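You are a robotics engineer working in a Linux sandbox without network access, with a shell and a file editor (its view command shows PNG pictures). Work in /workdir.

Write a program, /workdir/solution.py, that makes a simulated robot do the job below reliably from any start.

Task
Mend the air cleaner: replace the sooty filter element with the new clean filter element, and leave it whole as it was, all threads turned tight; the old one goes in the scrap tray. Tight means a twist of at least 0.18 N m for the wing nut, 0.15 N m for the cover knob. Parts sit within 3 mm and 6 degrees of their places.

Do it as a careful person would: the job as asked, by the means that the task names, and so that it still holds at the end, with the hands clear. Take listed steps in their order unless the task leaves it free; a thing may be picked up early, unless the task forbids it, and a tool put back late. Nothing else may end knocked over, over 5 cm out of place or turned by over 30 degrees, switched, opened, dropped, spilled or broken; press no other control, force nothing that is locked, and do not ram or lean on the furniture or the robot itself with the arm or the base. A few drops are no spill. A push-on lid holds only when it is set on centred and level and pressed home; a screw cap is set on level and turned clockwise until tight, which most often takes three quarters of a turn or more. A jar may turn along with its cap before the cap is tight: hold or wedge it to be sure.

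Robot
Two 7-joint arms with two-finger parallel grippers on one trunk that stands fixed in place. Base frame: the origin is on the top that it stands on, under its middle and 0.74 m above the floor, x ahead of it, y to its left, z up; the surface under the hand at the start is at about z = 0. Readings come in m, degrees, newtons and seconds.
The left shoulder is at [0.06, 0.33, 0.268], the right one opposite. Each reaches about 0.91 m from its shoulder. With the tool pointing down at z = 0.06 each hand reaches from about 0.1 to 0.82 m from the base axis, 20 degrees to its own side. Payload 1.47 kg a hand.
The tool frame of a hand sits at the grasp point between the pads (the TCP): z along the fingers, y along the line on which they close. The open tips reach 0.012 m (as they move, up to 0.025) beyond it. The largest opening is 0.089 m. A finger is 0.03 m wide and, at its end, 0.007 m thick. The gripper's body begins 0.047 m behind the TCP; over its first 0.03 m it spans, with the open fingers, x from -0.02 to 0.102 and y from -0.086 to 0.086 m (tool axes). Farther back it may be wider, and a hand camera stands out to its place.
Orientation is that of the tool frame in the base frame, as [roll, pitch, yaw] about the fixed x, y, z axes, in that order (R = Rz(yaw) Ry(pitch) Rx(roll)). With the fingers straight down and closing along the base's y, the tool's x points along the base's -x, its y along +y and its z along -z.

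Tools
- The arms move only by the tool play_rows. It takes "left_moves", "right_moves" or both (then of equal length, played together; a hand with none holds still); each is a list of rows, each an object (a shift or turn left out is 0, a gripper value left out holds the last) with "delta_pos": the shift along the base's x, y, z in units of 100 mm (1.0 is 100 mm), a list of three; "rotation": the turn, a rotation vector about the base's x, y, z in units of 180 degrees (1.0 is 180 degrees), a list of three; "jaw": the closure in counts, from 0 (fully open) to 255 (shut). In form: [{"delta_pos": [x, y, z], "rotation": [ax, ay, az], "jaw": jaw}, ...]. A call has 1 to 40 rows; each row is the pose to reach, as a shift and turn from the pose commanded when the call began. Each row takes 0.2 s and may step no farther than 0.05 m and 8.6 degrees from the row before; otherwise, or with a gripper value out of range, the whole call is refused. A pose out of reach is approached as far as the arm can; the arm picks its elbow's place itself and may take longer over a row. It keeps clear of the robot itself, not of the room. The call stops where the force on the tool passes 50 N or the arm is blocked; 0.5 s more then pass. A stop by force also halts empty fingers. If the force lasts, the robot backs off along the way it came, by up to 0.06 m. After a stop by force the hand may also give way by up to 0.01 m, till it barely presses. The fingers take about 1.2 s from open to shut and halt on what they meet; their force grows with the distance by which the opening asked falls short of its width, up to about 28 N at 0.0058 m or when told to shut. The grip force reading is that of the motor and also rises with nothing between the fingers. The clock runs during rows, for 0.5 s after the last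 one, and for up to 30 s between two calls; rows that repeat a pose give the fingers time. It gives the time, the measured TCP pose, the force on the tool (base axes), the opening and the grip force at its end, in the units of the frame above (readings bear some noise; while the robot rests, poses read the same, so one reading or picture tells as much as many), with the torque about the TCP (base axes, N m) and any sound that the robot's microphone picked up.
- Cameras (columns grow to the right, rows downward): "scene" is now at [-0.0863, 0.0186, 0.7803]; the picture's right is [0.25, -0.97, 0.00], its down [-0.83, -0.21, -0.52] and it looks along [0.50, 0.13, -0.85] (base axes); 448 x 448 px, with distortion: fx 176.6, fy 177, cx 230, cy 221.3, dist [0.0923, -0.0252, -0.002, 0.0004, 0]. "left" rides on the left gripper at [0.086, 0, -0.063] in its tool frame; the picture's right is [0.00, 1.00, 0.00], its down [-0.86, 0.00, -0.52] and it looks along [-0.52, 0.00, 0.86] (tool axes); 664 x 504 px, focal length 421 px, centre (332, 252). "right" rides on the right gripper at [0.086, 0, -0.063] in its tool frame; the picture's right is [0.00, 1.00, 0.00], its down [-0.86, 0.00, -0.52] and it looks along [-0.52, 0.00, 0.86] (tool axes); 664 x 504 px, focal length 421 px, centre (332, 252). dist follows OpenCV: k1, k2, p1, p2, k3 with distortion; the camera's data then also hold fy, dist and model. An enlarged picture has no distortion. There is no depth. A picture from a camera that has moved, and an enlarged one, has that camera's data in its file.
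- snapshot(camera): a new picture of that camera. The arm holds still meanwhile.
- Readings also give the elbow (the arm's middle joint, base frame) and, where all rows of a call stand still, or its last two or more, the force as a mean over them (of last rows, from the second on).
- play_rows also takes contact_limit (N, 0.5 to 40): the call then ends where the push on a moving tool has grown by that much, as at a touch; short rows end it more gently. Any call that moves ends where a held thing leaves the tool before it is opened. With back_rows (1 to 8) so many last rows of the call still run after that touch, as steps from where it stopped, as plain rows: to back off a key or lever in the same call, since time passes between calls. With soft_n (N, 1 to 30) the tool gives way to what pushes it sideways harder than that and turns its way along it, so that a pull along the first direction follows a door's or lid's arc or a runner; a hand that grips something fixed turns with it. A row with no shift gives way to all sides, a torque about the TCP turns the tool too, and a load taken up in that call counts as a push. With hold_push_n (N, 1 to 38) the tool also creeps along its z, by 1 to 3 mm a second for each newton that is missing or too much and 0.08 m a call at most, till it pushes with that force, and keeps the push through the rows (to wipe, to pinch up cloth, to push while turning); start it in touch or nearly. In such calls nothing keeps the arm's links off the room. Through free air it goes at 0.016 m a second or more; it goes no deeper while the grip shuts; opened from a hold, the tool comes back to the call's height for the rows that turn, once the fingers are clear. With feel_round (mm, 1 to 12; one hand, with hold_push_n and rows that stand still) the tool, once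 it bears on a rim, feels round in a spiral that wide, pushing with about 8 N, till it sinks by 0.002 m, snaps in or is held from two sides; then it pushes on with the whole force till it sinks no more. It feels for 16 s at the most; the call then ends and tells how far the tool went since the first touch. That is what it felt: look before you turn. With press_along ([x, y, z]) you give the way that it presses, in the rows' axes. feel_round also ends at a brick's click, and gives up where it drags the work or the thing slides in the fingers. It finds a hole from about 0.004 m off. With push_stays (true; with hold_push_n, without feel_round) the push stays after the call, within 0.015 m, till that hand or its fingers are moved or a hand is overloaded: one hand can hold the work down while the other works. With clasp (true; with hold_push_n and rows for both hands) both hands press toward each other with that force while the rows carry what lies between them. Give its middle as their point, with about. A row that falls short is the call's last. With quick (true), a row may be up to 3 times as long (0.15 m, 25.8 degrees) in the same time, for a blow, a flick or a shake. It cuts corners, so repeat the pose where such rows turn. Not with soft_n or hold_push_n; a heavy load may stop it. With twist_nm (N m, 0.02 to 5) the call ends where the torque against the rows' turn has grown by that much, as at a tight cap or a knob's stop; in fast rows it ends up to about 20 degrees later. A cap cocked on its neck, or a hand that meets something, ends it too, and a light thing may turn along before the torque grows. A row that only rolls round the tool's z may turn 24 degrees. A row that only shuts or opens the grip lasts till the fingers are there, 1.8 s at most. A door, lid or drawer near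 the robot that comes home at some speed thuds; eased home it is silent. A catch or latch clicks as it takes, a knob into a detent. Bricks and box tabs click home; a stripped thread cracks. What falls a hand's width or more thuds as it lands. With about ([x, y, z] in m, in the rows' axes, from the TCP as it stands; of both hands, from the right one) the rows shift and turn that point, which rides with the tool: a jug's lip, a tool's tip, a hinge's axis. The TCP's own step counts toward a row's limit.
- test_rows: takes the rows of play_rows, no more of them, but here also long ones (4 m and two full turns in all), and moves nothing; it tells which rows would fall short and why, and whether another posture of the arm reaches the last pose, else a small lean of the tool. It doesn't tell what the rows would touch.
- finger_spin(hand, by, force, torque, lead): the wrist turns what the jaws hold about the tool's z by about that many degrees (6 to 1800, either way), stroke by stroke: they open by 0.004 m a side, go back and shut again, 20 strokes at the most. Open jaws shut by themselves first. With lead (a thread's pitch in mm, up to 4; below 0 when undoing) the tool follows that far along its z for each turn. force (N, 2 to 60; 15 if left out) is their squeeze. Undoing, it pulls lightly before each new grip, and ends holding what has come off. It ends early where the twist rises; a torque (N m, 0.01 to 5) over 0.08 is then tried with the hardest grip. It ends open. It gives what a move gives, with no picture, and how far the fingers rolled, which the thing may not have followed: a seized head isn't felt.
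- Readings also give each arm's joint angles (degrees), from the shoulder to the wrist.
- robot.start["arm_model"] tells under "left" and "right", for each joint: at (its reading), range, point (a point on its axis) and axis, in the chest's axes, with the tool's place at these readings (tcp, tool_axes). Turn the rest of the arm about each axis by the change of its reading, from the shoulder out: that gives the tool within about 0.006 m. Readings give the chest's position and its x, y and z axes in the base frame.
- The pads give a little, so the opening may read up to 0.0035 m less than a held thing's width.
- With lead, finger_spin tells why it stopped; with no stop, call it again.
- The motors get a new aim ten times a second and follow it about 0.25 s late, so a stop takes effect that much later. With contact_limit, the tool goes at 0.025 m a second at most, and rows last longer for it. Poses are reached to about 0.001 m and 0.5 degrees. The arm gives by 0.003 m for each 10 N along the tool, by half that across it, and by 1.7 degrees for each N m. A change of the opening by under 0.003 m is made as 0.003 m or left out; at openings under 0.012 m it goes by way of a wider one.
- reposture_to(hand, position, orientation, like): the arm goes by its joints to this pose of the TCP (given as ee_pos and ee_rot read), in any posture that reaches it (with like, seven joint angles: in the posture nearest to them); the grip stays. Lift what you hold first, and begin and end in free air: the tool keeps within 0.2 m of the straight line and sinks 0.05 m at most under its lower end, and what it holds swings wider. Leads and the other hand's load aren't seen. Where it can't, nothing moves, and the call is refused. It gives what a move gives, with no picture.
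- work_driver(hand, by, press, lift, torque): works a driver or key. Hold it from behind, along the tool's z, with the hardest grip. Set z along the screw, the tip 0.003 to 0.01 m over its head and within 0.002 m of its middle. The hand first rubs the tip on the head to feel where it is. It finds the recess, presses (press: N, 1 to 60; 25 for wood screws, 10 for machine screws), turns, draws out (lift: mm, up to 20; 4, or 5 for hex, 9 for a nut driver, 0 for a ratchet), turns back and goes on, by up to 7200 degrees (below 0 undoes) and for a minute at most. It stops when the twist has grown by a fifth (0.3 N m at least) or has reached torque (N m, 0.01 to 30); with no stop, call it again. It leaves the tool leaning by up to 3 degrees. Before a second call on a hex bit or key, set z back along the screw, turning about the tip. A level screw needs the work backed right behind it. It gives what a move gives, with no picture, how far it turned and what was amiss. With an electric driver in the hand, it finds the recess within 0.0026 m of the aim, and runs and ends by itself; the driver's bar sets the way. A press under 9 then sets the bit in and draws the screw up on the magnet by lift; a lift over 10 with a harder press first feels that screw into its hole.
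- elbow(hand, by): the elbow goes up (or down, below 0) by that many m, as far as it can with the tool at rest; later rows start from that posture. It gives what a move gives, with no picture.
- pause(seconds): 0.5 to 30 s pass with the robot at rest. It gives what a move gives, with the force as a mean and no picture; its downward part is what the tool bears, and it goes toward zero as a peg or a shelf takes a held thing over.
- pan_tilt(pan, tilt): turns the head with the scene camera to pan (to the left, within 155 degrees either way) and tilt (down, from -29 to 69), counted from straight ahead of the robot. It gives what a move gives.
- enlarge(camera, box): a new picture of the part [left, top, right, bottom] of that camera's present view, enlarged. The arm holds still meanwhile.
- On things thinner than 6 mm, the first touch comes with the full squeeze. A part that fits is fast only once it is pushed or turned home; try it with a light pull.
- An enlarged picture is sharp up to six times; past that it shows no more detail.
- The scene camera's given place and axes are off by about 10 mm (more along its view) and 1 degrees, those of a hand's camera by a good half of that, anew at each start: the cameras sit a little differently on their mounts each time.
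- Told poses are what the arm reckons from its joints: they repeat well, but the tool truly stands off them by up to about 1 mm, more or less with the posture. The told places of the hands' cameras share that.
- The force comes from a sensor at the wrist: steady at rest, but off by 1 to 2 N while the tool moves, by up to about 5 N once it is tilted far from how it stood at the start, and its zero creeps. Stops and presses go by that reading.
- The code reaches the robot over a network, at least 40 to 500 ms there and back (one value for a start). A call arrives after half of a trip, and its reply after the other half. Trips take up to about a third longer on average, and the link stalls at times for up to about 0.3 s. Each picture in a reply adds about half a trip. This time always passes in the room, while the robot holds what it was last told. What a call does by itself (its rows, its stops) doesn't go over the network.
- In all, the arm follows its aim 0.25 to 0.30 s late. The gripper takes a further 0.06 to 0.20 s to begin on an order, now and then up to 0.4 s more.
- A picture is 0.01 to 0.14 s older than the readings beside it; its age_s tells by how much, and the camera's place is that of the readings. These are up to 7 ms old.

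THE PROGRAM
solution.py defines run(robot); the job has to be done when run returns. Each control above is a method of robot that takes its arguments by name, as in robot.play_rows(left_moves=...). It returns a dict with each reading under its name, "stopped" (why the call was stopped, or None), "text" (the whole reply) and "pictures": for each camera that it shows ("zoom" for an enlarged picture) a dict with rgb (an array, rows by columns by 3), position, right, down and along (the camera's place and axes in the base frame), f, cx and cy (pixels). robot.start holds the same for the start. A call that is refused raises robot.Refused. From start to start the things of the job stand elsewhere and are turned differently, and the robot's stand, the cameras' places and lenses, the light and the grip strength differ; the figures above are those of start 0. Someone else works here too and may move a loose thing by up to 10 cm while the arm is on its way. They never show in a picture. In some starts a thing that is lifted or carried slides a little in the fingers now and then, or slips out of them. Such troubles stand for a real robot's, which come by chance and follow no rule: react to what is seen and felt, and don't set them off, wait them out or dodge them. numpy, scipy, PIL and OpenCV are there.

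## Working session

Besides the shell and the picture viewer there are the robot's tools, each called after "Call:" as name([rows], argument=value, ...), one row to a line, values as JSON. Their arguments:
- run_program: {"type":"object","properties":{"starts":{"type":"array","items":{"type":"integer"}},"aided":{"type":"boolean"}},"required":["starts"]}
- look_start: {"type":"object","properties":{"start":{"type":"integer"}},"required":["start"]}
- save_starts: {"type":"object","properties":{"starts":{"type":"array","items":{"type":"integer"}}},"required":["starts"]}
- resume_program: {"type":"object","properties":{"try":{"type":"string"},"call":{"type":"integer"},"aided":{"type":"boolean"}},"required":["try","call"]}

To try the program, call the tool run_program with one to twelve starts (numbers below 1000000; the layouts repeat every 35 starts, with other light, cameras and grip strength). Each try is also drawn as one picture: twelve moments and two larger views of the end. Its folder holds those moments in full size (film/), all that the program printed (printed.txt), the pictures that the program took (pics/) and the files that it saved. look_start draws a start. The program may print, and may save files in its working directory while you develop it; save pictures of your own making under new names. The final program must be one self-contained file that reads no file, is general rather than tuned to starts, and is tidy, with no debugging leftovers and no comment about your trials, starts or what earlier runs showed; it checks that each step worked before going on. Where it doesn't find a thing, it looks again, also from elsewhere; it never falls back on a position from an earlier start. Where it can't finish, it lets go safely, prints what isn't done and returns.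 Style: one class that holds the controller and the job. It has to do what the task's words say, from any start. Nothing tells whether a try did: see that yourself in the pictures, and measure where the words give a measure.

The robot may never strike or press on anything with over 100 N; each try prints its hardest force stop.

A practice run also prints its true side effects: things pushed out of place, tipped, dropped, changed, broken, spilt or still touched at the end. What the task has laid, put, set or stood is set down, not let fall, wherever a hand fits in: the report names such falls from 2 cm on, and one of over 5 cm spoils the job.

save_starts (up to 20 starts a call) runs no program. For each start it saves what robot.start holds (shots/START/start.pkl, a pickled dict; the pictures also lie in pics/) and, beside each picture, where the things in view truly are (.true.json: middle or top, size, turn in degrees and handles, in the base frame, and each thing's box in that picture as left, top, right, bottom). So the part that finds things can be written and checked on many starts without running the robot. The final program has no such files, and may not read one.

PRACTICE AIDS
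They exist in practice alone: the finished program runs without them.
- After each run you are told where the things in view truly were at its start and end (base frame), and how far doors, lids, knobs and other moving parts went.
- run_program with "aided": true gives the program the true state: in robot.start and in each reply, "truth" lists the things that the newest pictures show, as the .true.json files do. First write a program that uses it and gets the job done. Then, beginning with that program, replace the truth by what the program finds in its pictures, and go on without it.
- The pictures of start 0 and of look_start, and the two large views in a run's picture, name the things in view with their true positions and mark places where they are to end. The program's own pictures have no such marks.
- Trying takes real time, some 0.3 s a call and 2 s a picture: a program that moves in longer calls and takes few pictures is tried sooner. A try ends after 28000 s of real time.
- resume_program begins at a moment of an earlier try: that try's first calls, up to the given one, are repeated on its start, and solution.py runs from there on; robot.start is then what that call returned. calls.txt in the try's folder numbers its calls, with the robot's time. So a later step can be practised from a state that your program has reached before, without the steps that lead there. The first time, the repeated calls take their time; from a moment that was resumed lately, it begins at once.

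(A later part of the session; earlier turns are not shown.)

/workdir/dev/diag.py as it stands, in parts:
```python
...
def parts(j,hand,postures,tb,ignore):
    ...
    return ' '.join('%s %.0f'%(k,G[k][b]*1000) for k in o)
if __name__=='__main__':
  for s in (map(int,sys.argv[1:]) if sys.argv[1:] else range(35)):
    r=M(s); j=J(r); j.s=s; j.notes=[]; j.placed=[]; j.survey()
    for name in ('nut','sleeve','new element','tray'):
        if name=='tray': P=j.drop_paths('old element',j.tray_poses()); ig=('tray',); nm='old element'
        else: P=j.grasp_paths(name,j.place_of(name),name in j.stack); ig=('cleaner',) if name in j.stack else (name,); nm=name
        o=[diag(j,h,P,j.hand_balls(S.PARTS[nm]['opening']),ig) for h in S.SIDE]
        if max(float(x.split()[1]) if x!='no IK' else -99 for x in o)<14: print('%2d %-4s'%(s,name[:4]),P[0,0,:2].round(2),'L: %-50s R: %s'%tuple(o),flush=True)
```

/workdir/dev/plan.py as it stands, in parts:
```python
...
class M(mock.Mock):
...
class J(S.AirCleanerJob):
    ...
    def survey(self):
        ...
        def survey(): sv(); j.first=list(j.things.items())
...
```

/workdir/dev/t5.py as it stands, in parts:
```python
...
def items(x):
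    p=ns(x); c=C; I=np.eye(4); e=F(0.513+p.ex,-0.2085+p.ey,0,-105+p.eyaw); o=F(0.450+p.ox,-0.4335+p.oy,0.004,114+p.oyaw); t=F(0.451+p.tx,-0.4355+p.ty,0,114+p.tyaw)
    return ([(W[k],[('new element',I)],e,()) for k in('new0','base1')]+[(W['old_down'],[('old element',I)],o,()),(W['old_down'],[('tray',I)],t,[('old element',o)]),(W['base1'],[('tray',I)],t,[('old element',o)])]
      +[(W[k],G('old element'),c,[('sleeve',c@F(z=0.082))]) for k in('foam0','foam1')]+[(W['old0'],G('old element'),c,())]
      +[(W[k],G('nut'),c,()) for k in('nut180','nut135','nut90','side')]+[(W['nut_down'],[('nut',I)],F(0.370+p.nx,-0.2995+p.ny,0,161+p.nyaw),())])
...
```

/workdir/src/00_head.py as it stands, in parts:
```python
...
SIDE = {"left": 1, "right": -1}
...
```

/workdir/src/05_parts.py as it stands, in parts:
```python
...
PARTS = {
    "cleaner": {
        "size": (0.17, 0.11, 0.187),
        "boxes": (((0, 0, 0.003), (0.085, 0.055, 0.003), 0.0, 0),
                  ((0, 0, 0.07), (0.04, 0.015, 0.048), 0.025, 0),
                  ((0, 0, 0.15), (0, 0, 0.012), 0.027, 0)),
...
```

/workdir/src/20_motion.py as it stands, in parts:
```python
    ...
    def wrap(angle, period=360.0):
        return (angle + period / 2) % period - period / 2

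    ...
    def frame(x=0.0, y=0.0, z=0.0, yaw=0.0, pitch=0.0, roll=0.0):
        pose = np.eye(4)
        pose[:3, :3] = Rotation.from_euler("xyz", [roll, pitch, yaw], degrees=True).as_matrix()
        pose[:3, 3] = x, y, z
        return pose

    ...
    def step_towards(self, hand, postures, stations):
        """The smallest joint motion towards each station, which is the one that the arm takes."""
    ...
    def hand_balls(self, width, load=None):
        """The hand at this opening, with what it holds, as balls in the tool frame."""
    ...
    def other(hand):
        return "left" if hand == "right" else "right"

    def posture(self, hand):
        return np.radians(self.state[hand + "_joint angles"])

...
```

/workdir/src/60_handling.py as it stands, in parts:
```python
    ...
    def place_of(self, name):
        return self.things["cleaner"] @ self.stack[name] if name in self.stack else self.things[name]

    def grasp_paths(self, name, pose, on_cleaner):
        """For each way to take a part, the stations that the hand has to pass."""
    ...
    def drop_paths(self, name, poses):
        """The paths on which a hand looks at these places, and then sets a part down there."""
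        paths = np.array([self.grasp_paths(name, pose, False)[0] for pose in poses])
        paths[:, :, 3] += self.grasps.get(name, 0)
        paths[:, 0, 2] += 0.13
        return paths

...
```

```bash
cd /workdir/dev && export OMP_NUM_THREADS=1 OPENBLAS_NUM_THREADS=1 && cat > diag2.py <<'E'
from diag import *
def wide(j,hand,stations,count):
    low,high=j.arms[hand]['range'].T; idx=np.repeat(np.arange(len(stations)),count); G=np.asarray(stations,float)[idx]
    q=j.random.uniform(low,high,(len(G),7)); q[:,3]=j.random.uniform(0.8,3,len(G))
    for _ in range(20): q,e=j.step_towards(hand,q,G)
    q=j.wrap(q-(low+high)/2,2*np.pi)+(low+high)/2; ok=(e<5e-4)&np.all((q>low)&(q<high),1)
    return q[ok],idx[ok]
def diag(j,hand,P,tb,ig):
    q,idx=wide(j,hand,P[:,0],max(30,1500//len(P)))
    if not len(q): return -1,'no IK'
    q0=q; track=[q]; paths=P[idx]; err=0
    for a,b in zip(paths.transpose(1,0,2),paths.transpose(1,0,2)[1:]):
        for sh in np.arange(1,9)/8:
            for _ in range(2): q,e=j.step_towards(hand,q,a+sh*(b-a))
            err=np.maximum(err,np.maximum(e*10,np.abs(q-track[-1])[:,:6].max(1)/0.55*0.05)); track.append(q)
    G={k:v.reshape(len(track),-1).min(0) for k,v in parts(j,hand,np.concatenate(track),tb,ig).items()}; G['ikerr']=0.05-err
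    m=np.min(list(G.values()),0); b=m.argmax(); o=sorted(G,key=lambda k:G[k][b])[:2]
    return m[b],' '.join('%s %.0f'%(k,G[k][b]*1000) for k in o)+' '+str(np.degrees(track[8][b]).round().astype(int))+' n%d'%(m>m[b]-0.005).sum()
def setup(s):
    r=M(s); j=J(r); j.s=s; j.notes=[]; j.placed=[]; j.survey()
    for h in S.SIDE: j.arms[h]['range'][1,0]=np.radians(-116)
    return j
def park(j,h,a):
    j.state[h+'_joint angles']=[a*j.arms[h]['axes'][0,2]*S.SIDE[h],-20,0,99,0,102,0]
if __name__=='__main__':
  for s in map(int,sys.argv[1:]):
    j=setup(s); c=j.things['cleaner']
    for name in ('nut','sleeve','new element','tray'):
        if name=='tray':
            P=j.drop_paths('old element',[j.things['tray']@j.frame(x,y,0.004,yaw) for x,y,yaw in [(x,y,yaw) for x in(-0.015,0.015) for y in(-0.02,0.02) for yaw in (0,180)]+[(x,0,yaw) for x in (-0.03,0.03) for yaw in (50,130,230,310)]]); ig=('tray','cleaner'); nm='old element'; P[:,0,2]=0.14
        elif name=='nut': P=np.concatenate([j.grasp_paths(name,j.place_of(name)@j.frame(yaw=a),True) for a in range(0,180,30)]); ig=('cleaner',); nm=name
        else: P=j.grasp_paths(name,j.place_of(name),name in j.stack); ig=('cleaner',name); nm=name
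        o=[]
        for h in S.SIDE:
            park(j,j.other(h),130); o.append(diag(j,h,P,j.hand_balls(S.PARTS[nm]['opening']),ig))
        print('%2d %-4s'%(s,name[:4]),P[0,0,:2].round(2),'L: %-75s R: %s'%(o[0][1],o[1][1]),flush=True)
E
(python3 diag2.py 0 1 2 4 6 9 11 12 14 15 > /tmp/a.txt &  python3 diag2.py 16 21 23 24 25 28 30 31 32 34 > /tmp/b.txt; wait); cat /tmp/a.txt /tmp/b.txt
```

```text
 0 nut  [ 0.15 -0.03] L: ikerr 46 mast1-L7 62 [ 85 -15  -9 143  -3  52 -72] n48                      R: ikerr 43 mast1-L7 62 [ 61 -27  12 153   7  54  98] n36
 0 slee [ 0.15 -0.03] L: mast1-L7 36 ikerr 43 [-39  24 116 144 -28  50   8] n227                     R: mast1-L7 36 ikerr 44 [-49  40 123 154 -40  58  15] n241
 0 new  [0.01 0.19] L: self1-L7 35 self0-L7 36 [-137   25 -129  167 -145  -35   -3] n24            R: oth2-L6 35 oth1-L7 35 [ 41  46  63 112 -50  56  13] n113
 0 tray [0.19 0.18] L: j6 46 ikerr 46 [135 -44 -70 165 122 -51  15] n6                             R: oth3-L6 45 oth2-L6 47 [127  39 -56 113  42  51 -30] n59
 1 nut  [0.15 0.17] L: j4 32 j2 39 [121 -93 -45 167 -47 102 -99] n35                               R: oth3-L6 11 oth1-L7 24 [ 16  84 107 108 -79 104  66] n206
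 1 slee [0.15 0.17] L: j4 32 leafl-L4 33 [118 -96 -54 171 -55 101  21] n15                         R: oth3-L6 11 floor 15 [-160 -102  -65  110  -94  117 -143] n357
 1 new  [-0.01  0.48] L: ikerr 45 j4 47 [-29 -37 -64 167 129 -44 -85] n24                            R: no IK
 1 tray [0.3  0.53] L: ikerr 47 j6 50 [-105   45   78  130  123  -55  -42] n221                    R: no IK
 2 nut  [ 0.15 -0.03] L: ikerr 46 mast1-L7 62 [ 85 -15  -9 143  -3  52 -72] n43                      R: ikerr 43 mast1-L7 62 [ 61 -27  12 153   7  54  98] n35
 2 slee [ 0.15 -0.03] L: mast1-L7 36 ikerr 43 [-39  24 116 144 -28  50   8] n214                     R: mast1-L7 36 ikerr 44 [-49  40 123 154 -40  58  15] n243
 2 new  [0.02 0.18] L: j5 45 self1-L7 45 [-146   26 -126  166 -142  -36   93] n4                   R: oth2-L6 34 oth2-L5 35 [-148  -58 -105  113  -64   66  -86] n107
 2 tray [0.23 0.36] L: ikerr 45 j4 46 [  98   33 -123  167 -136  -41   74] n14                     R: oth2-L6 -16 oth2-L7 -4 [-113  -64 -161   48  -18   70  173] n39
 4 nut  [ 0.1  -0.12] L: ikerr 48 oth1-L7 52 [103   1 -18 127   0  53 -65] n42                       R: ikerr 42 j4 43 [ 61 -56  18 168  16  68  35] n59
 4 slee [ 0.1  -0.12] L: ikerr 45 j7 46 [   6   57   94  124  -60   75 -143] n17                     R: ikerr 41 j4 41 [130 -74 -52 169 -50  81  31] n37
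 4 new  [ 0.2 -0.3] L: oth2-L6 -24 mast2-L3 -22 [-61 -85  91  73  85  90  87] n343                 R: self1-L7 39 j4 39 [ 111   35 -122  169 -133  -42   83] n15
 4 tray [ 0.1  -0.53] L: no IK                                                                       R: ikerr 46 j6 48 [  -4   42 -101  157 -122  -51   71] n25
 6 nut  [0.1  0.18] L: j4 21 j2 22 [ 136 -102  -42  170  -44  110  -81] n14                        R: oth3-L6 -7 oth1-L7 -1 [-133  -15 -139  113  -12   56   94] n255
 6 slee [0.1  0.18] L: j5 26 j6 27 [ 136  -37  -40  160  151  -54 -150] n6                         R: oth3-L6 -7 j7 -0 [  33   25   57  115  -26   54 -166] n390
 6 new  [0.23 0.02] L: ikerr 48 j5 49 [ 108   35  -62  123 -136  -48    5] n227                    R: ikerr 48 j5 54 [ 21  40  59 116 135 -51 -62] n248
 6 tray [ 0.22 -0.23] L: ikerr 48 j2 52 [ 11  87  93 107 -86  92 -41] n82                            R: ikerr 46 j6 48 [ 119   43 -102  158 -122  -51   74] n29
 9 nut  [0.05 0.13] L: mast2-L7 26 j4 37 [140 -76 -41 167 -40  86 -48] n39                         R: mast2-L7 40 oth1-L7 42 [ 58   3  33 125  -2  53  63] n71
 9 slee [0.05 0.13] L: j4 38 j1 39 [-142   85 -126  170   54   92  -44] n23                        R: ikerr 45 j7 46 [  13   45   88  124  -51   66 -142] n19
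 9 new  [ 0.14 -0.16] L: tray-L7 31 oth2-L6 40 [113  24 -34 121  21  40  58] n322                    R: tray-L7 31 ikerr 44 [145 -20 -68 158 146 -34 -66] n38
 9 tray [ 0.2  -0.01] L: ikerr 48 mast1-L7 54 [ 25  41  62 115 133 -53  20] n106                     R: ikerr 48 j5 55 [ 120   38  -65  123 -133  -50 -112] n113
11 nut  [0.15 0.07] L: ikerr 42 mast1-L7 69 [ 83 -37 -12 159  -9  57 -72] n75                      R: ikerr 47 mast1-L7 69 [ 72  -7   6 135   1  52 107] n45
11 slee [0.15 0.07] L: ikerr 44 mast1-L7 46 [ 72 -32  -1 163  -1  49 -19] n169                     R: ikerr 45 mast1-L7 46 [ 77  -3   0 138   0  45 -13] n103
11 new  [0.05 0.2 ] L: self1-L7 17 self0-L7 18 [-155   32 -131  171 -140  -38 -113] n63            R: oth2-L6 5 oth1-L7 17 [ 28  93  97 108 -91  97 -75] n367
11 tray [0.23 0.35] L: self1-L7 41 self0-L7 43 [ 108   29 -128  168 -142  -38   84] n8             R: oth2-L6 -23 oth2-L7 -8 [-106  -59 -175   55   -5   66  168] n54
12 nut  [ 0.1  -0.12] L: ikerr 48 oth1-L7 52 [101   1 -16 127   0  53 -65] n43                       R: ikerr 42 j4 43 [ 61 -56  18 168  16  68  35] n58
12 slee [ 0.1  -0.12] L: ikerr 45 j7 46 [   6   57   94  124  -60   75 -143] n18                     R: ikerr 41 j4 42 [ 131  -75  -52  168  -51   83 -148] n37
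12 new  [ 0.2  -0.32] L: oth2-L6 -43 mast2-L3 -21 [-65 -89  85  66  92  95 128] n703                 R: self1-L7 6 self0-L7 7 [ 89 -47 -61 174 124 -51   3] n169
12 tray [ 0.09 -0.51] L: no IK                                                                       R: ikerr 46 j6 49 [  -7   41 -105  160 -123  -50 -101] n26
14 nut  [0.08 0.08] L: ikerr 42 mast1-L7 43 [ 98 -45 -14 163 -11  61 -11] n6                       R: mast1-L7 44 ikerr 47 [ 61  -6  25 134   3  52 129] n16
14 slee [0.08 0.08] L: mast1-L7 41 j7 43 [113 -45 -31 167 -26  57 149] n78                         R: mast1-L7 41 ikerr 42 [ 38  -3  49 137   3  45  39] n70
14 new  [0.23 0.23] L: leafl-L7 44 ikerr 44 [ 121  -24  -74  158  139  -37 -143] n28               R: leafl-L7 44 ikerr 48 [ 98  37 -30 100  23  49 104] n89
14 tray [0.41 0.27] L: ikerr 48 j5 50 [-134  -38  122  116 -137  -50 -143] n288                    R: ikerr 48 leafl-L5 74 [  82   66  -43   53   41   73 -107] n43
15 nut  [ 0.05 -0.17] L: oth3-L6 18 j7 18 [-154  -83  -73  109  -78  104 -162] n4                    R: j4 22 j1 24 [107 -75 -12 174 -12  81 106] n28
15 slee [ 0.05 -0.17] L: oth3-L6 18 j7 20 [-151  -30 -112  117  -33   56 -155] n64                   R: j5 26 j6 28 [-147   36 -139  159 -151  -53  140] n8
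15 new  [ 0.18 -0.47] L: no IK                                                                       R: ikerr 46 j6 46 [  36   44 -107  164 -120  -51   -4] n49
15 tray [ 0.05 -0.59] L: no IK                                                                       R: ikerr 46 j6 50 [ -27   43  -89  145 -121  -53   48] n130
16 nut  [ 0.15 -0.03] L: ikerr 46 mast1-L7 62 [ 85 -15  -9 143  -3  52 -72] n43                      R: ikerr 43 mast1-L7 62 [ 61 -27  12 153   7  54  98] n34
16 slee [ 0.15 -0.03] L: mast1-L7 36 ikerr 43 [-39  23 116 144 -28  50   8] n211                     R: mast1-L7 36 ikerr 44 [-49  40 123 154 -40  58  15] n241
16 new  [0.02 0.21] L: self1-L7 7 self0-L7 7 [165 -27 -40 171 149 -35 -73] n128                    R: oth1-L7 7 oth0-L7 7 [ 53  37  46 109 -35  49 -16] n353
16 tray [0.23 0.35] L: ikerr 46 j6 46 [  72   44 -107  163 -122  -51  -21] n17                     R: oth2-L6 -17 oth2-L7 -3 [  73   60    6   54   -6   67 -168] n68
21 nut  [ 0.05 -0.17] L: oth3-L6 18 oth3-L5 18 [-149  -96  -65  109  -87  116 -161] n4               R: j4 22 j1 24 [107 -75 -12 174 -12  81 106] n27
21 slee [ 0.05 -0.17] L: oth3-L6 18 oth3-L5 19 [-152  -97  -70  112  -89  111 -131] n64              R: j5 26 j6 28 [-147   36 -139  159 -152  -53  140] n9
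21 new  [ 0.2  -0.14] L: ikerr 48 j2 49 [   4   89   94  117  -87   93 -134] n168                    R: ikerr 46 j6 47 [ 131   45  -97  154 -118  -53   58] n33
21 tray [ 0.21 -0.43] L: no IK                                                                       R: ikerr 46 j6 47 [ 60 -43 -70 164 123 -50 143] n24
23 nut  [ 0.1  -0.17] L: oth3-L6 3 oth1-L7 5 [ 24  94 114 109 -86 114 -77] n148                      R: j2 25 j4 25 [ 94 -74 -16 173 -16  80  92] n29
23 slee [ 0.1  -0.17] L: oth3-L6 3 floor 9 [-154 -104  -64  111  -95  118 -137] n157                 R: j6 28 j5 28 [ 139  -36  -43  158  150  -54 -149] n9
23 new  [ 0.2 -0.3] L: oth2-L6 -29 oth2-L7 -29 [-61 -84  93  73  83  89 -80] n689                  R: self1-L7 37 j5 38 [ 126   25 -132  167 -147  -34   88] n11
23 tray [ 0.22 -0.59] L: no IK                                                                       R: ikerr 47 j6 50 [-127   44   83  138  121  -55  -42] n189
24 nut  [ 0.15 -0.03] L: ikerr 46 mast1-L7 62 [ 85 -15  -9 143  -3  52 -72] n47                      R: ikerr 43 mast1-L7 62 [ 61 -27  12 153   7  54  98] n34
24 slee [ 0.15 -0.03] L: mast1-L7 36 ikerr 43 [-39  23 116 144 -28  50   8] n216                     R: mast1-L7 36 ikerr 44 [-49  40 123 154 -40  58  15] n241
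24 new  [0.06 0.18] L: j1 36 j5 37 [153 -21 -49 165 150 -33 -98] n3                                R: oth2-L6 20 oth1-L7 26 [-156  -94  -83  113  -91   99    6] n300
24 tray [0.24 0.23] L: ikerr 46 j6 46 [ 121   44 -107  163 -122  -51   79] n27                     R: ikerr 49 leafl-L4 53 [ 18  80  87  94 -80  86  45] n43
25 nut  [ 0.05 -0.17] L: oth3-L6 18 j7 18 [-154  -83  -73  109  -78  104 -162] n4                    R: j4 22 j1 24 [107 -75 -12 174 -12  81 106] n27
25 slee [ 0.05 -0.17] L: oth3-L6 18 j7 18 [-150  -29 -113  117  -32   56 -156] n65                   R: j5 26 j6 28 [-147   36 -139  159 -152  -53  140] n8
25 new  [ 0.2  -0.28] L: oth2-L6 -12 oth2-L7 -8 [ 84  42  -8  86   7  52 -32] n488                   R: self1-L7 32 self0-L7 33 [105 -43 -62 171 125 -48  19] n67
25 tray [ 0.07 -0.52] L: no IK                                                                       R: ikerr 46 j6 48 [  -9   42 -103  159 -122  -50  -22] n18
28 nut  [ 0.15 -0.03] L: ikerr 46 mast1-L7 62 [ 85 -15  -9 143  -3  52 -72] n48                      R: ikerr 43 mast2-L7 60 [ 59 -27  14 153   8  54  37] n36
28 slee [ 0.15 -0.03] L: mast1-L7 36 ikerr 43 [-39  23 116 144 -28  50   7] n227                     R: mast1-L7 36 ikerr 44 [-49  40 123 154 -40  58  15] n241
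28 new  [0.06 0.18] L: j1 32 self1-L7 35 [ 156  -23  -48  166  148  -34 -111] n4                   R: oth2-L6 17 mast2-L4 19 [128  29 -40 117  27  43 140] n86
28 tray [0.23 0.29] L: ikerr 46 j6 48 [104 -42 -68 166 124 -49   9] n7                             R: oth2-L6 5 oth3-L6 18 [-64 -56 123  86  50  65  -3] n154
30 nut  [0.05 0.13] L: mast2-L7 26 j4 37 [140 -76 -41 167 -40  86 -48] n39                         R: mast2-L7 40 oth1-L7 42 [ 58   3  33 125  -2  53  63] n69
30 slee [0.05 0.13] L: j4 38 j1 39 [-142   85 -126  170   54   92  -44] n22                        R: ikerr 45 j7 46 [  13   45   88  124  -51   66 -142] n19
30 new  [ 0.22 -0.12] L: ikerr 48 j2 55 [ -1  85  93 119 -84  90  13] n261                           R: ikerr 46 j6 47 [ 123   46  -91  148 -118  -55  -92] n65
30 tray [ 0.06 -0.17] L: mast1-L7 38 j1 39 [-146  -46 -113  116  -53   56 -140] n18                  R: mast1-L7 38 mast0-L7 39 [-145   23 -126  164 -146  -35  148] n4
31 nut  [0.15 0.07] L: ikerr 42 mast1-L7 69 [ 84 -37 -13 159  -9  58 -71] n77                      R: ikerr 47 mast1-L7 69 [ 71  -7   6 135   1  52 107] n47
31 slee [0.15 0.07] L: ikerr 44 mast1-L7 46 [ 72 -32  -1 163  -1  49 -19] n169                     R: ikerr 45 mast1-L7 46 [ 77  -3   0 138   0  45 -13] n117
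31 new  [0.  0.2] L: self1-L7 32 self0-L7 33 [-142   32 -125  169 -137  -39   -8] n22            R: oth1-L7 32 oth0-L7 33 [ 74  27  23 114 -16  42 -12] n126
31 tray [0.23 0.32] L: self1-L7 44 self0-L7 45 [ 112   32 -122  167 -136  -40  -11] n12            R: oth2-L6 -9 oth2-L7 8 [-83 -57 144  68  33  65 -30] n69
32 nut  [ 0.05 -0.17] L: oth3-L6 18 j7 18 [-154  -83  -73  109  -78  104 -162] n4                    R: j4 22 j1 24 [107 -75 -12 174 -12  81 106] n27
32 slee [ 0.05 -0.17] L: oth3-L6 18 oth2-L6 29 [  22   63   91  113  -64   80 -137] n65              R: j5 26 j6 28 [-147   36 -139  159 -152  -53  140] n10
32 new  [ 0.19 -0.29] L: oth2-L6 -24 oth2-L7 4 [-147  -91  -83   80  -92   96  139] n272             R: self1-L7 20 j4 21 [ 110   51 -118  174 -122  -54   90] n56
32 tray [ 0.11 -0.57] L: no IK                                                                       R: ikerr 46 j6 48 [  27  -43  -85  151  121  -52 -112] n84
34 nut  [ 0.15 -0.13] L: ikerr 48 oth3-L6 48 [  67    4   12  123   -1   53 -130] n50                R: ikerr 42 j4 46 [ 47 -55  19 167  17  67  51] n43
34 slee [ 0.15 -0.13] L: ikerr 45 j7 48 [   6   78  100  119  -74   93 -144] n9                      R: ikerr 41 j4 41 [112 -67 -48 169 -45  75  13] n23
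34 new  [0.01 0.09] L: mast0-L7 -25 j1 -20 [-186   26  -87  147 -137  -40   53] n556               R: mast0-L7 -25 mast2-L7 -9 [ 25  27  71 137 -40  41 125] n648
34 tray [0.21 0.08] L: ikerr 47 j6 50 [ 128   44  -84  139 -122  -54 -114] n97                     R: ikerr 48 j6 49 [ 28  46  62 110 130 -57  50] n182
```

```bash
cd /workdir; ls; ls src dev; wc -l src/*; cat src/00_head.py src/05_parts.py src/10_init.py
```

```text
dev
mont.py
pics
runs
shots
solution.py
src
start0
tab.py
dev:
build.sh
cache
cam0.py
d_full.py
d_log.py
d_survey.py
d_sv.py
d_t.py
diag.py
diag2.py
eff.py
ev0.py
evl.py
evs.py
kin0.py
lay.py
lib0.py
logs.py
logs2.py
mk.sh
mock.py
ov.py
ov2.py
plan.py
sheet.py
shp.py
t1.py
t2.py
t3.py
t4.py
t5.py
t6.py
t7.py
t8.py
tab2.py
truth.pkl
truth0.pkl

src:
00_head.py
05_parts.py
10_init.py
20_motion.py
30_vision.py
35_edges.py
40_survey.py
60_handling.py
   47 src/00_head.py
  118 src/05_parts.py
   25 src/10_init.py
  415 src/20_motion.py
  171 src/30_vision.py
  154 src/35_edges.py
  179 src/40_survey.py
  383 src/60_handling.py
 1492 total
"""Mend the air cleaner: take it apart, swap the filter element and build it up again.

Lengths are in metres and angles in degrees, joint angles in radians. A "station" is a pose of a
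hand that points down: x, y, z, yaw and an optional pitch about the line on which the jaws close.
"""
import itertools

import cv2
import numpy as np
from scipy.optimize import least_squares
from scipy.spatial.transform import Rotation

SIDE = {"left": 1, "right": -1}
OPEN = 0.0888
SAFE_Z = 0.37
AMPLE = 0.025
SCANT = 0.002

# The right arm with its forearm folded down, as rows of balls: link, first and last centre as
# seen from the shoulder, radius, count. The left arm is its mirror image.
ARM_BALLS = (
    (0, (0, 0, -0.225), (0, 0, -0.115), 0.052, 4),
    (0, (-0.065, 0, -0.235), (-0.065, 0, -0.235), 0.04, 1),
    (1, (0, 0, -0.06), (0, 0.01, 0), 0.053, 2),
    (2, (0, 0.08, -0.005), (0, 0.08, 0.095), 0.061, 3),
    (2, (0, 0.035, 0.12), (0, 0, 0.16), 0.052, 2),
    (3, (0, 0, 0.22), (0.0525, 0, 0.293), 0.054, 3),
    (4, (0.0525, -0.07, 0.293), (0.125, -0.065, 0.205), 0.05, 3),
    (4, (0.13, -0.02, 0.19), (0.13, 0, 0.14), 0.048, 2),
    (5, (0.13, 0, 0.09), (0.13, -0.06, 0.015), 0.04, 3),
    (5, (0.13, -0.055, -0.0495), (0.13, -0.055, -0.0495), 0.044, 1),
    (6, (0.13, 0.005, -0.0495), (0.206, 0, -0.04), 0.046, 3),
    (6, (0.206, 0, -0.085), (0.206, 0, -0.125), 0.043, 2),
)
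# The gripper's body and camera in the tool frame: centre and radius.
HAND_BALLS = (
    (0, 0.025, -0.075, 0.032), (0, -0.025, -0.075, 0.032), (0, 0.02, -0.12, 0.039),
    (0, -0.02, -0.12, 0.039), (0.094, 0, -0.08, 0.021), (0.06, 0, -0.11, 0.015),
    (-0.038, 0, -0.1, 0.025),
)
# The camera mast as rounded boxes: centre, half sizes, rounding, lean about y.
MAST = (
    ((0, 0, 0.03), (0, 0, 0.03), 0.055, 0), ((-0.03, 0, 0.095), (0.09, 0.028, 0.01), 0.005, 0),
    ((-0.088, 0, 0.395), (0, 0, 0.31), 0.024, -14.7), ((-0.15, 0, 0.81), (0, 0, 0.02), 0.1, 0),
)
USUAL_POSTURE = np.radians([0, -10, 0, 115, 0, 70, 0])
POSTURE_SPREAD = np.radians([35, 25, 35, 25, 35, 25, 120])

# What the things look like, each in a frame under its middle with x along its length.
#   size:    length, breadth and height
#   boxes:   rounded boxes that the arms keep clear of, where the size alone is too coarse
#   solids:  bodies lofted through level oval rings (height, half length, half breadth,
#            squareness); some have a hole, six lobes, ragged edges or a pose of their own
#   colours: ovals on which a colour is expected: colour, height, half length, half breadth,
#            squareness and optionally a shift along y
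#   score:   how well the colours have to match
#   period:  the turn after which it looks the same
# and how the loose ones are handled.
#   seat:    height of its foot on the cleaner
#   grip:    height of the grasp point over its foot
#   span:    its breadth between the jaws, which go from "opening" to "closed" (or shut)
#   yaws:    the turns of the hand, against the part's own, with which it can be taken
#   twist:   the torque, in N m, to which its thread is tightened
ELEMENT = {
    "size": (0.1, 0.052, 0.048),
    "solids": ({"rings": ((0, 0.0497, 0.0262, 2.7), (0.002, 0.0497, 0.0262, 2.7))},
               {"rings": ((0.005, 0.042, 0.018, 2.7), (0.04, 0.042, 0.018, 2.7)), "ragged": True},
               {"rings": ((0.0439, 0.0437, 0.0202, 2.7), (0.0486, 0.0424, 0.0187, 2.7)),
                "hole": (0.0299, 0.0109, 2.7)}),
    "colours": (("dark", 0.047, 0.04, 0.016, 2.7), ("dark", 0.004, 0.045, 0.021, 2.7),
                ("around", 0.0, 0.06, 0.036, 2.7), ("around", 0.047, 0.054, 0.03, 2.7)),
    "score": 0.44, "period": 180,
    "seat": 0.078, "grip": 0.056, "span": 0.04, "opening": 0.062, "yaws": (0, 180)}
WING = ((-0.0018, 0.0078, 0.0046, 3), (0.0018, 0.0078, 0.0046, 3))
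PARTS = {
    "cleaner": {
        "size": (0.17, 0.11, 0.187),
        "boxes": (((0, 0, 0.003), (0.085, 0.055, 0.003), 0.0, 0),
                  ((0, 0, 0.07), (0.04, 0.015, 0.048), 0.025, 0),
                  ((0, 0, 0.15), (0, 0, 0.012), 0.027, 0)),
        "solids": ({"rings": ((0.0055, 0.0847, 0.0548, 60),)},
                   *({"rings": ((0.0092, 0.0042, 0.0042, 2),), "at": (x, y)}
                     for x in (0.0727, -0.0727) for y in (0.0428, -0.0428)),
                   {"rings": ((0.0764, 0.0639, 0.04, 2.7),)},
                   {"rings": ((0.0846, 0.0639, 0.04, 2.7),), "hole": (0.062, 0.0381, 2.7)},
                   {"rings": ((0.078, 0.0289, 0.0104, 2.7), (0.0847, 0.0265, 0.0082, 2.7))}),
        "colours": (("red", 0.09, 0.052, 0.028, 2.7), ("red", 0.125, 0.052, 0.028, 2.7),
                    ("red", 0.16, 0.022, 0.022, 2), ("base", 0.005, 0.077, 0.048, 9),
                    ("around", 0.0, 0.098, 0.068, 9)),
        "score": 0.3, "period": 180},
    "leaflet": {
        "size": (0.42, 0.193, 0.265),
        "boxes": (((0, -0.025, 0.132), (0.21, 0.001, 0.15), 0.008, -28),
                  ((0, 0, 0), (0.21, 0.097, 0.003), 0.005, 0),
                  ((0, 0.02, 0.07), (0.13, 0.05, 0.07), 0.005, 0)),
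        "solids": ({"rings": ((0, 0.21, 0.15, 60),), "at": (0, -0.025, 0.1325, 0, 0, 62)},),
        "colours": (("paper", 0.002, 0.195, 0.085, 9), ("paper", 0.09, 0.195, 0.001, 9, -0.048),
                    ("paper", 0.18, 0.195, 0.001, 9, 0.0), ("paper", 0.25, 0.195, 0.001, 9, 0.038),
                    ("around", 0.0, 0.235, 0.12, 9)),
        "score": 0.42, "period": 360},
    "tray": {
        "size": (0.16, 0.12, 0.026),
        "solids": ({"rings": ((0.002, 0.08, 0.06, 60), (0.026, 0.08, 0.06, 60))},),
        "colours": (("pale", 0.004, 0.06, 0.04, 9), ("pale", 0.02, 0.068, 0.048, 9),
                    ("pale", 0.01, 0.03, 0.02, 2), ("around", 0.0, 0.093, 0.073, 9),
                    ("around", 0.026, 0.093, 0.073, 9)),
        "score": 0.55, "period": 180},
    "new element": ELEMENT,
    "old element": ELEMENT,
    "sleeve": {
        "size": (0.104, 0.056, 0.041),
        "solids": ({"rings": ((0, 0.052, 0.028, 2.7), (0.041, 0.052, 0.028, 2.7)),
                    "hole": (0.0446, 0.0207, 2.7)},),
        "colours": (("green", 0.04, 0.048, 0.024, 2.7), ("green", 0.01, 0.048, 0.024, 2.7),
                    ("around", 0.0, 0.064, 0.04, 2.7), ("around", 0.04, 0.062, 0.038, 2.7)),
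        "score": 0.45, "period": 180, "closed": 0.053,
        "seat": 0.082, "grip": 0.049, "span": 0.056, "opening": 0.075, "yaws": (0, 180)},
    "plate": {
        "size": (0.1, 0.052, 0.013),
        "solids": ({"rings": ((0.0037, 0.05, 0.026, 2.7),)},
                   {"rings": ((0.0037, 0.012, 0.012, 2), (0.013, 0.012, 0.012, 2))}),
        "colours": (("pale", 0.004, 0.044, 0.021, 2.7), ("dark", 0.01, 0.008, 0.008, 2),
                    ("around", 0.0, 0.06, 0.036, 2.7)),
        "score": 0.45, "period": 180,
        "seat": 0.126, "grip": 0.0305, "span": 0.024, "opening": 0.04, "yaws": range(0, 360, 45)},
    "nut": {
        "size": (0.04, 0.017, 0.02),
        "solids": ({"rings": ((0, 0.0083, 0.0083, 2), (0.0122, 0.007, 0.007, 2)),
                    "hole": (0.0042, 0.0042, 2)},
                   {"rings": WING, "at": (0.0132, 0, 0.0118, 0, -50, 90)},
                   {"rings": WING, "at": (-0.0132, 0, 0.0118, 180, -50, 90)}),
        "colours": (("steel", 0.012, 0.0056, 0.0056, 2), ("steel", 0.014, 0.016, 0.0005, 2),
                    ("around", 0.0, 0.028, 0.02, 2)),
        "score": 0.4, "period": 180, "twist": 0.29,
        "seat": 0.139, "grip": 0.028, "span": 0.016, "opening": 0.05, "yaws": (0, 180)},
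    "cover": {
        "size": (0.12, 0.072, 0.089),
        "solids": ({"rings": ((0, 0.0596, 0.0357, 2.7), (0.0532, 0.0596, 0.0357, 2.7),
                              (0.0663, 0.0271, 0.0271, 2), (0.086, 0.0262, 0.0262, 2),
                              (0.089, 0.0246, 0.0246, 2))},),
        "colours": (("red", 0.012, 0.052, 0.028, 2.7), ("red", 0.047, 0.052, 0.028, 2.7),
                    ("red", 0.082, 0.022, 0.022, 2), ("around", 0.0, 0.072, 0.048, 2.7)),
        "score": 0.45, "period": 180,
        "seat": 0.078, "grip": 0.092, "span": 0.053, "opening": 0.075, "yaws": range(0, 360, 45)},
    "knob": {
        "size": (0.034, 0.031, 0.02),
        "solids": ({"rings": ((0.0077, 0.016, 0.016, 2), (0.0179, 0.016, 0.016, 2),
                              (0.0201, 0.0141, 0.0141, 2)), "lobes": 0.065},),
        "colours": (("dark", 0.018, 0.012, 0.012, 2), ("dark", 0.01, 0.012, 0.012, 2),
                    ("around", 0.014, 0.025, 0.025, 2)),
        "score": 0.45, "period": 60, "twist": 0.25,
        "seat": 0.167, "grip": 0.0275, "span": 0.0305, "opening": 0.046, "yaws": range(0, 360, 60)},
}
# Stations of the left hand for resting and for surveying; the right hand's mirror them.
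RESTS = ((0.24, 0.62, 0.46, 25), (0.24, 0.62, 0.46, 60), (0.32, 0.6, 0.46, 25))
OUTLOOKS = (((0.52, 0.14, 0.48, 10), (0.17, 0.0, 0.48, 90)),
            ((0.25, 0.14, 0.48, 0), (0.05, 0.62, 0.46, 90)),
            ((0.4, 0.3, 0.48, 90), (0.35, 0.2, 0.48, -90)))
WORK_AREA = (-0.5, -0.8, 0.8, 0.8)
CELL = 0.01
CLEAR_Z = 0.212
LEAD = 0.0008
AS_FOUND = ("old element", "sleeve", "plate", "nut", "cover", "knob")
AS_LEFT = ("new element", *AS_FOUND[1:])
SURE = 0.4


class AirCleanerJob:
    """Controller for both arms, and the job that it does with them."""

    def __init__(self, robot):
        self.robot = robot
        self.state = dict(robot.start)
        self.random = np.random.default_rng(0)
        self.aim = {hand: self.tool(hand) for hand in SIDE}
        self.arms = {}                      # kinematic model of each arm
        self.lenses = {}                    # where each camera is told to sit on its hand
        self.mounts = {}                    # how it truly sits, as seen from there
        self.wood = {}                      # the table's colour in each camera
        self.shapes = {}                    # edges and solids of the parts
        self.bare = None                    # map of the bare table
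        self.things = {}                    # poses of what stands on the table
        self.stack = {name: self.frame(z=PARTS[name]["seat"]) for name in AS_FOUND}
        self.loads = dict.fromkeys(SIDE)    # what each hand holds: name and pose in the tool frame
        self.grasps = {}                    # the turn of the hand with which a part was last taken
        self.strokes = {}                   # how many half turns it took to undo a thread
        self.rests = {}                     # the posture in which each arm last rested
        for hand in SIDE:
            self.build_arm(hand)
```

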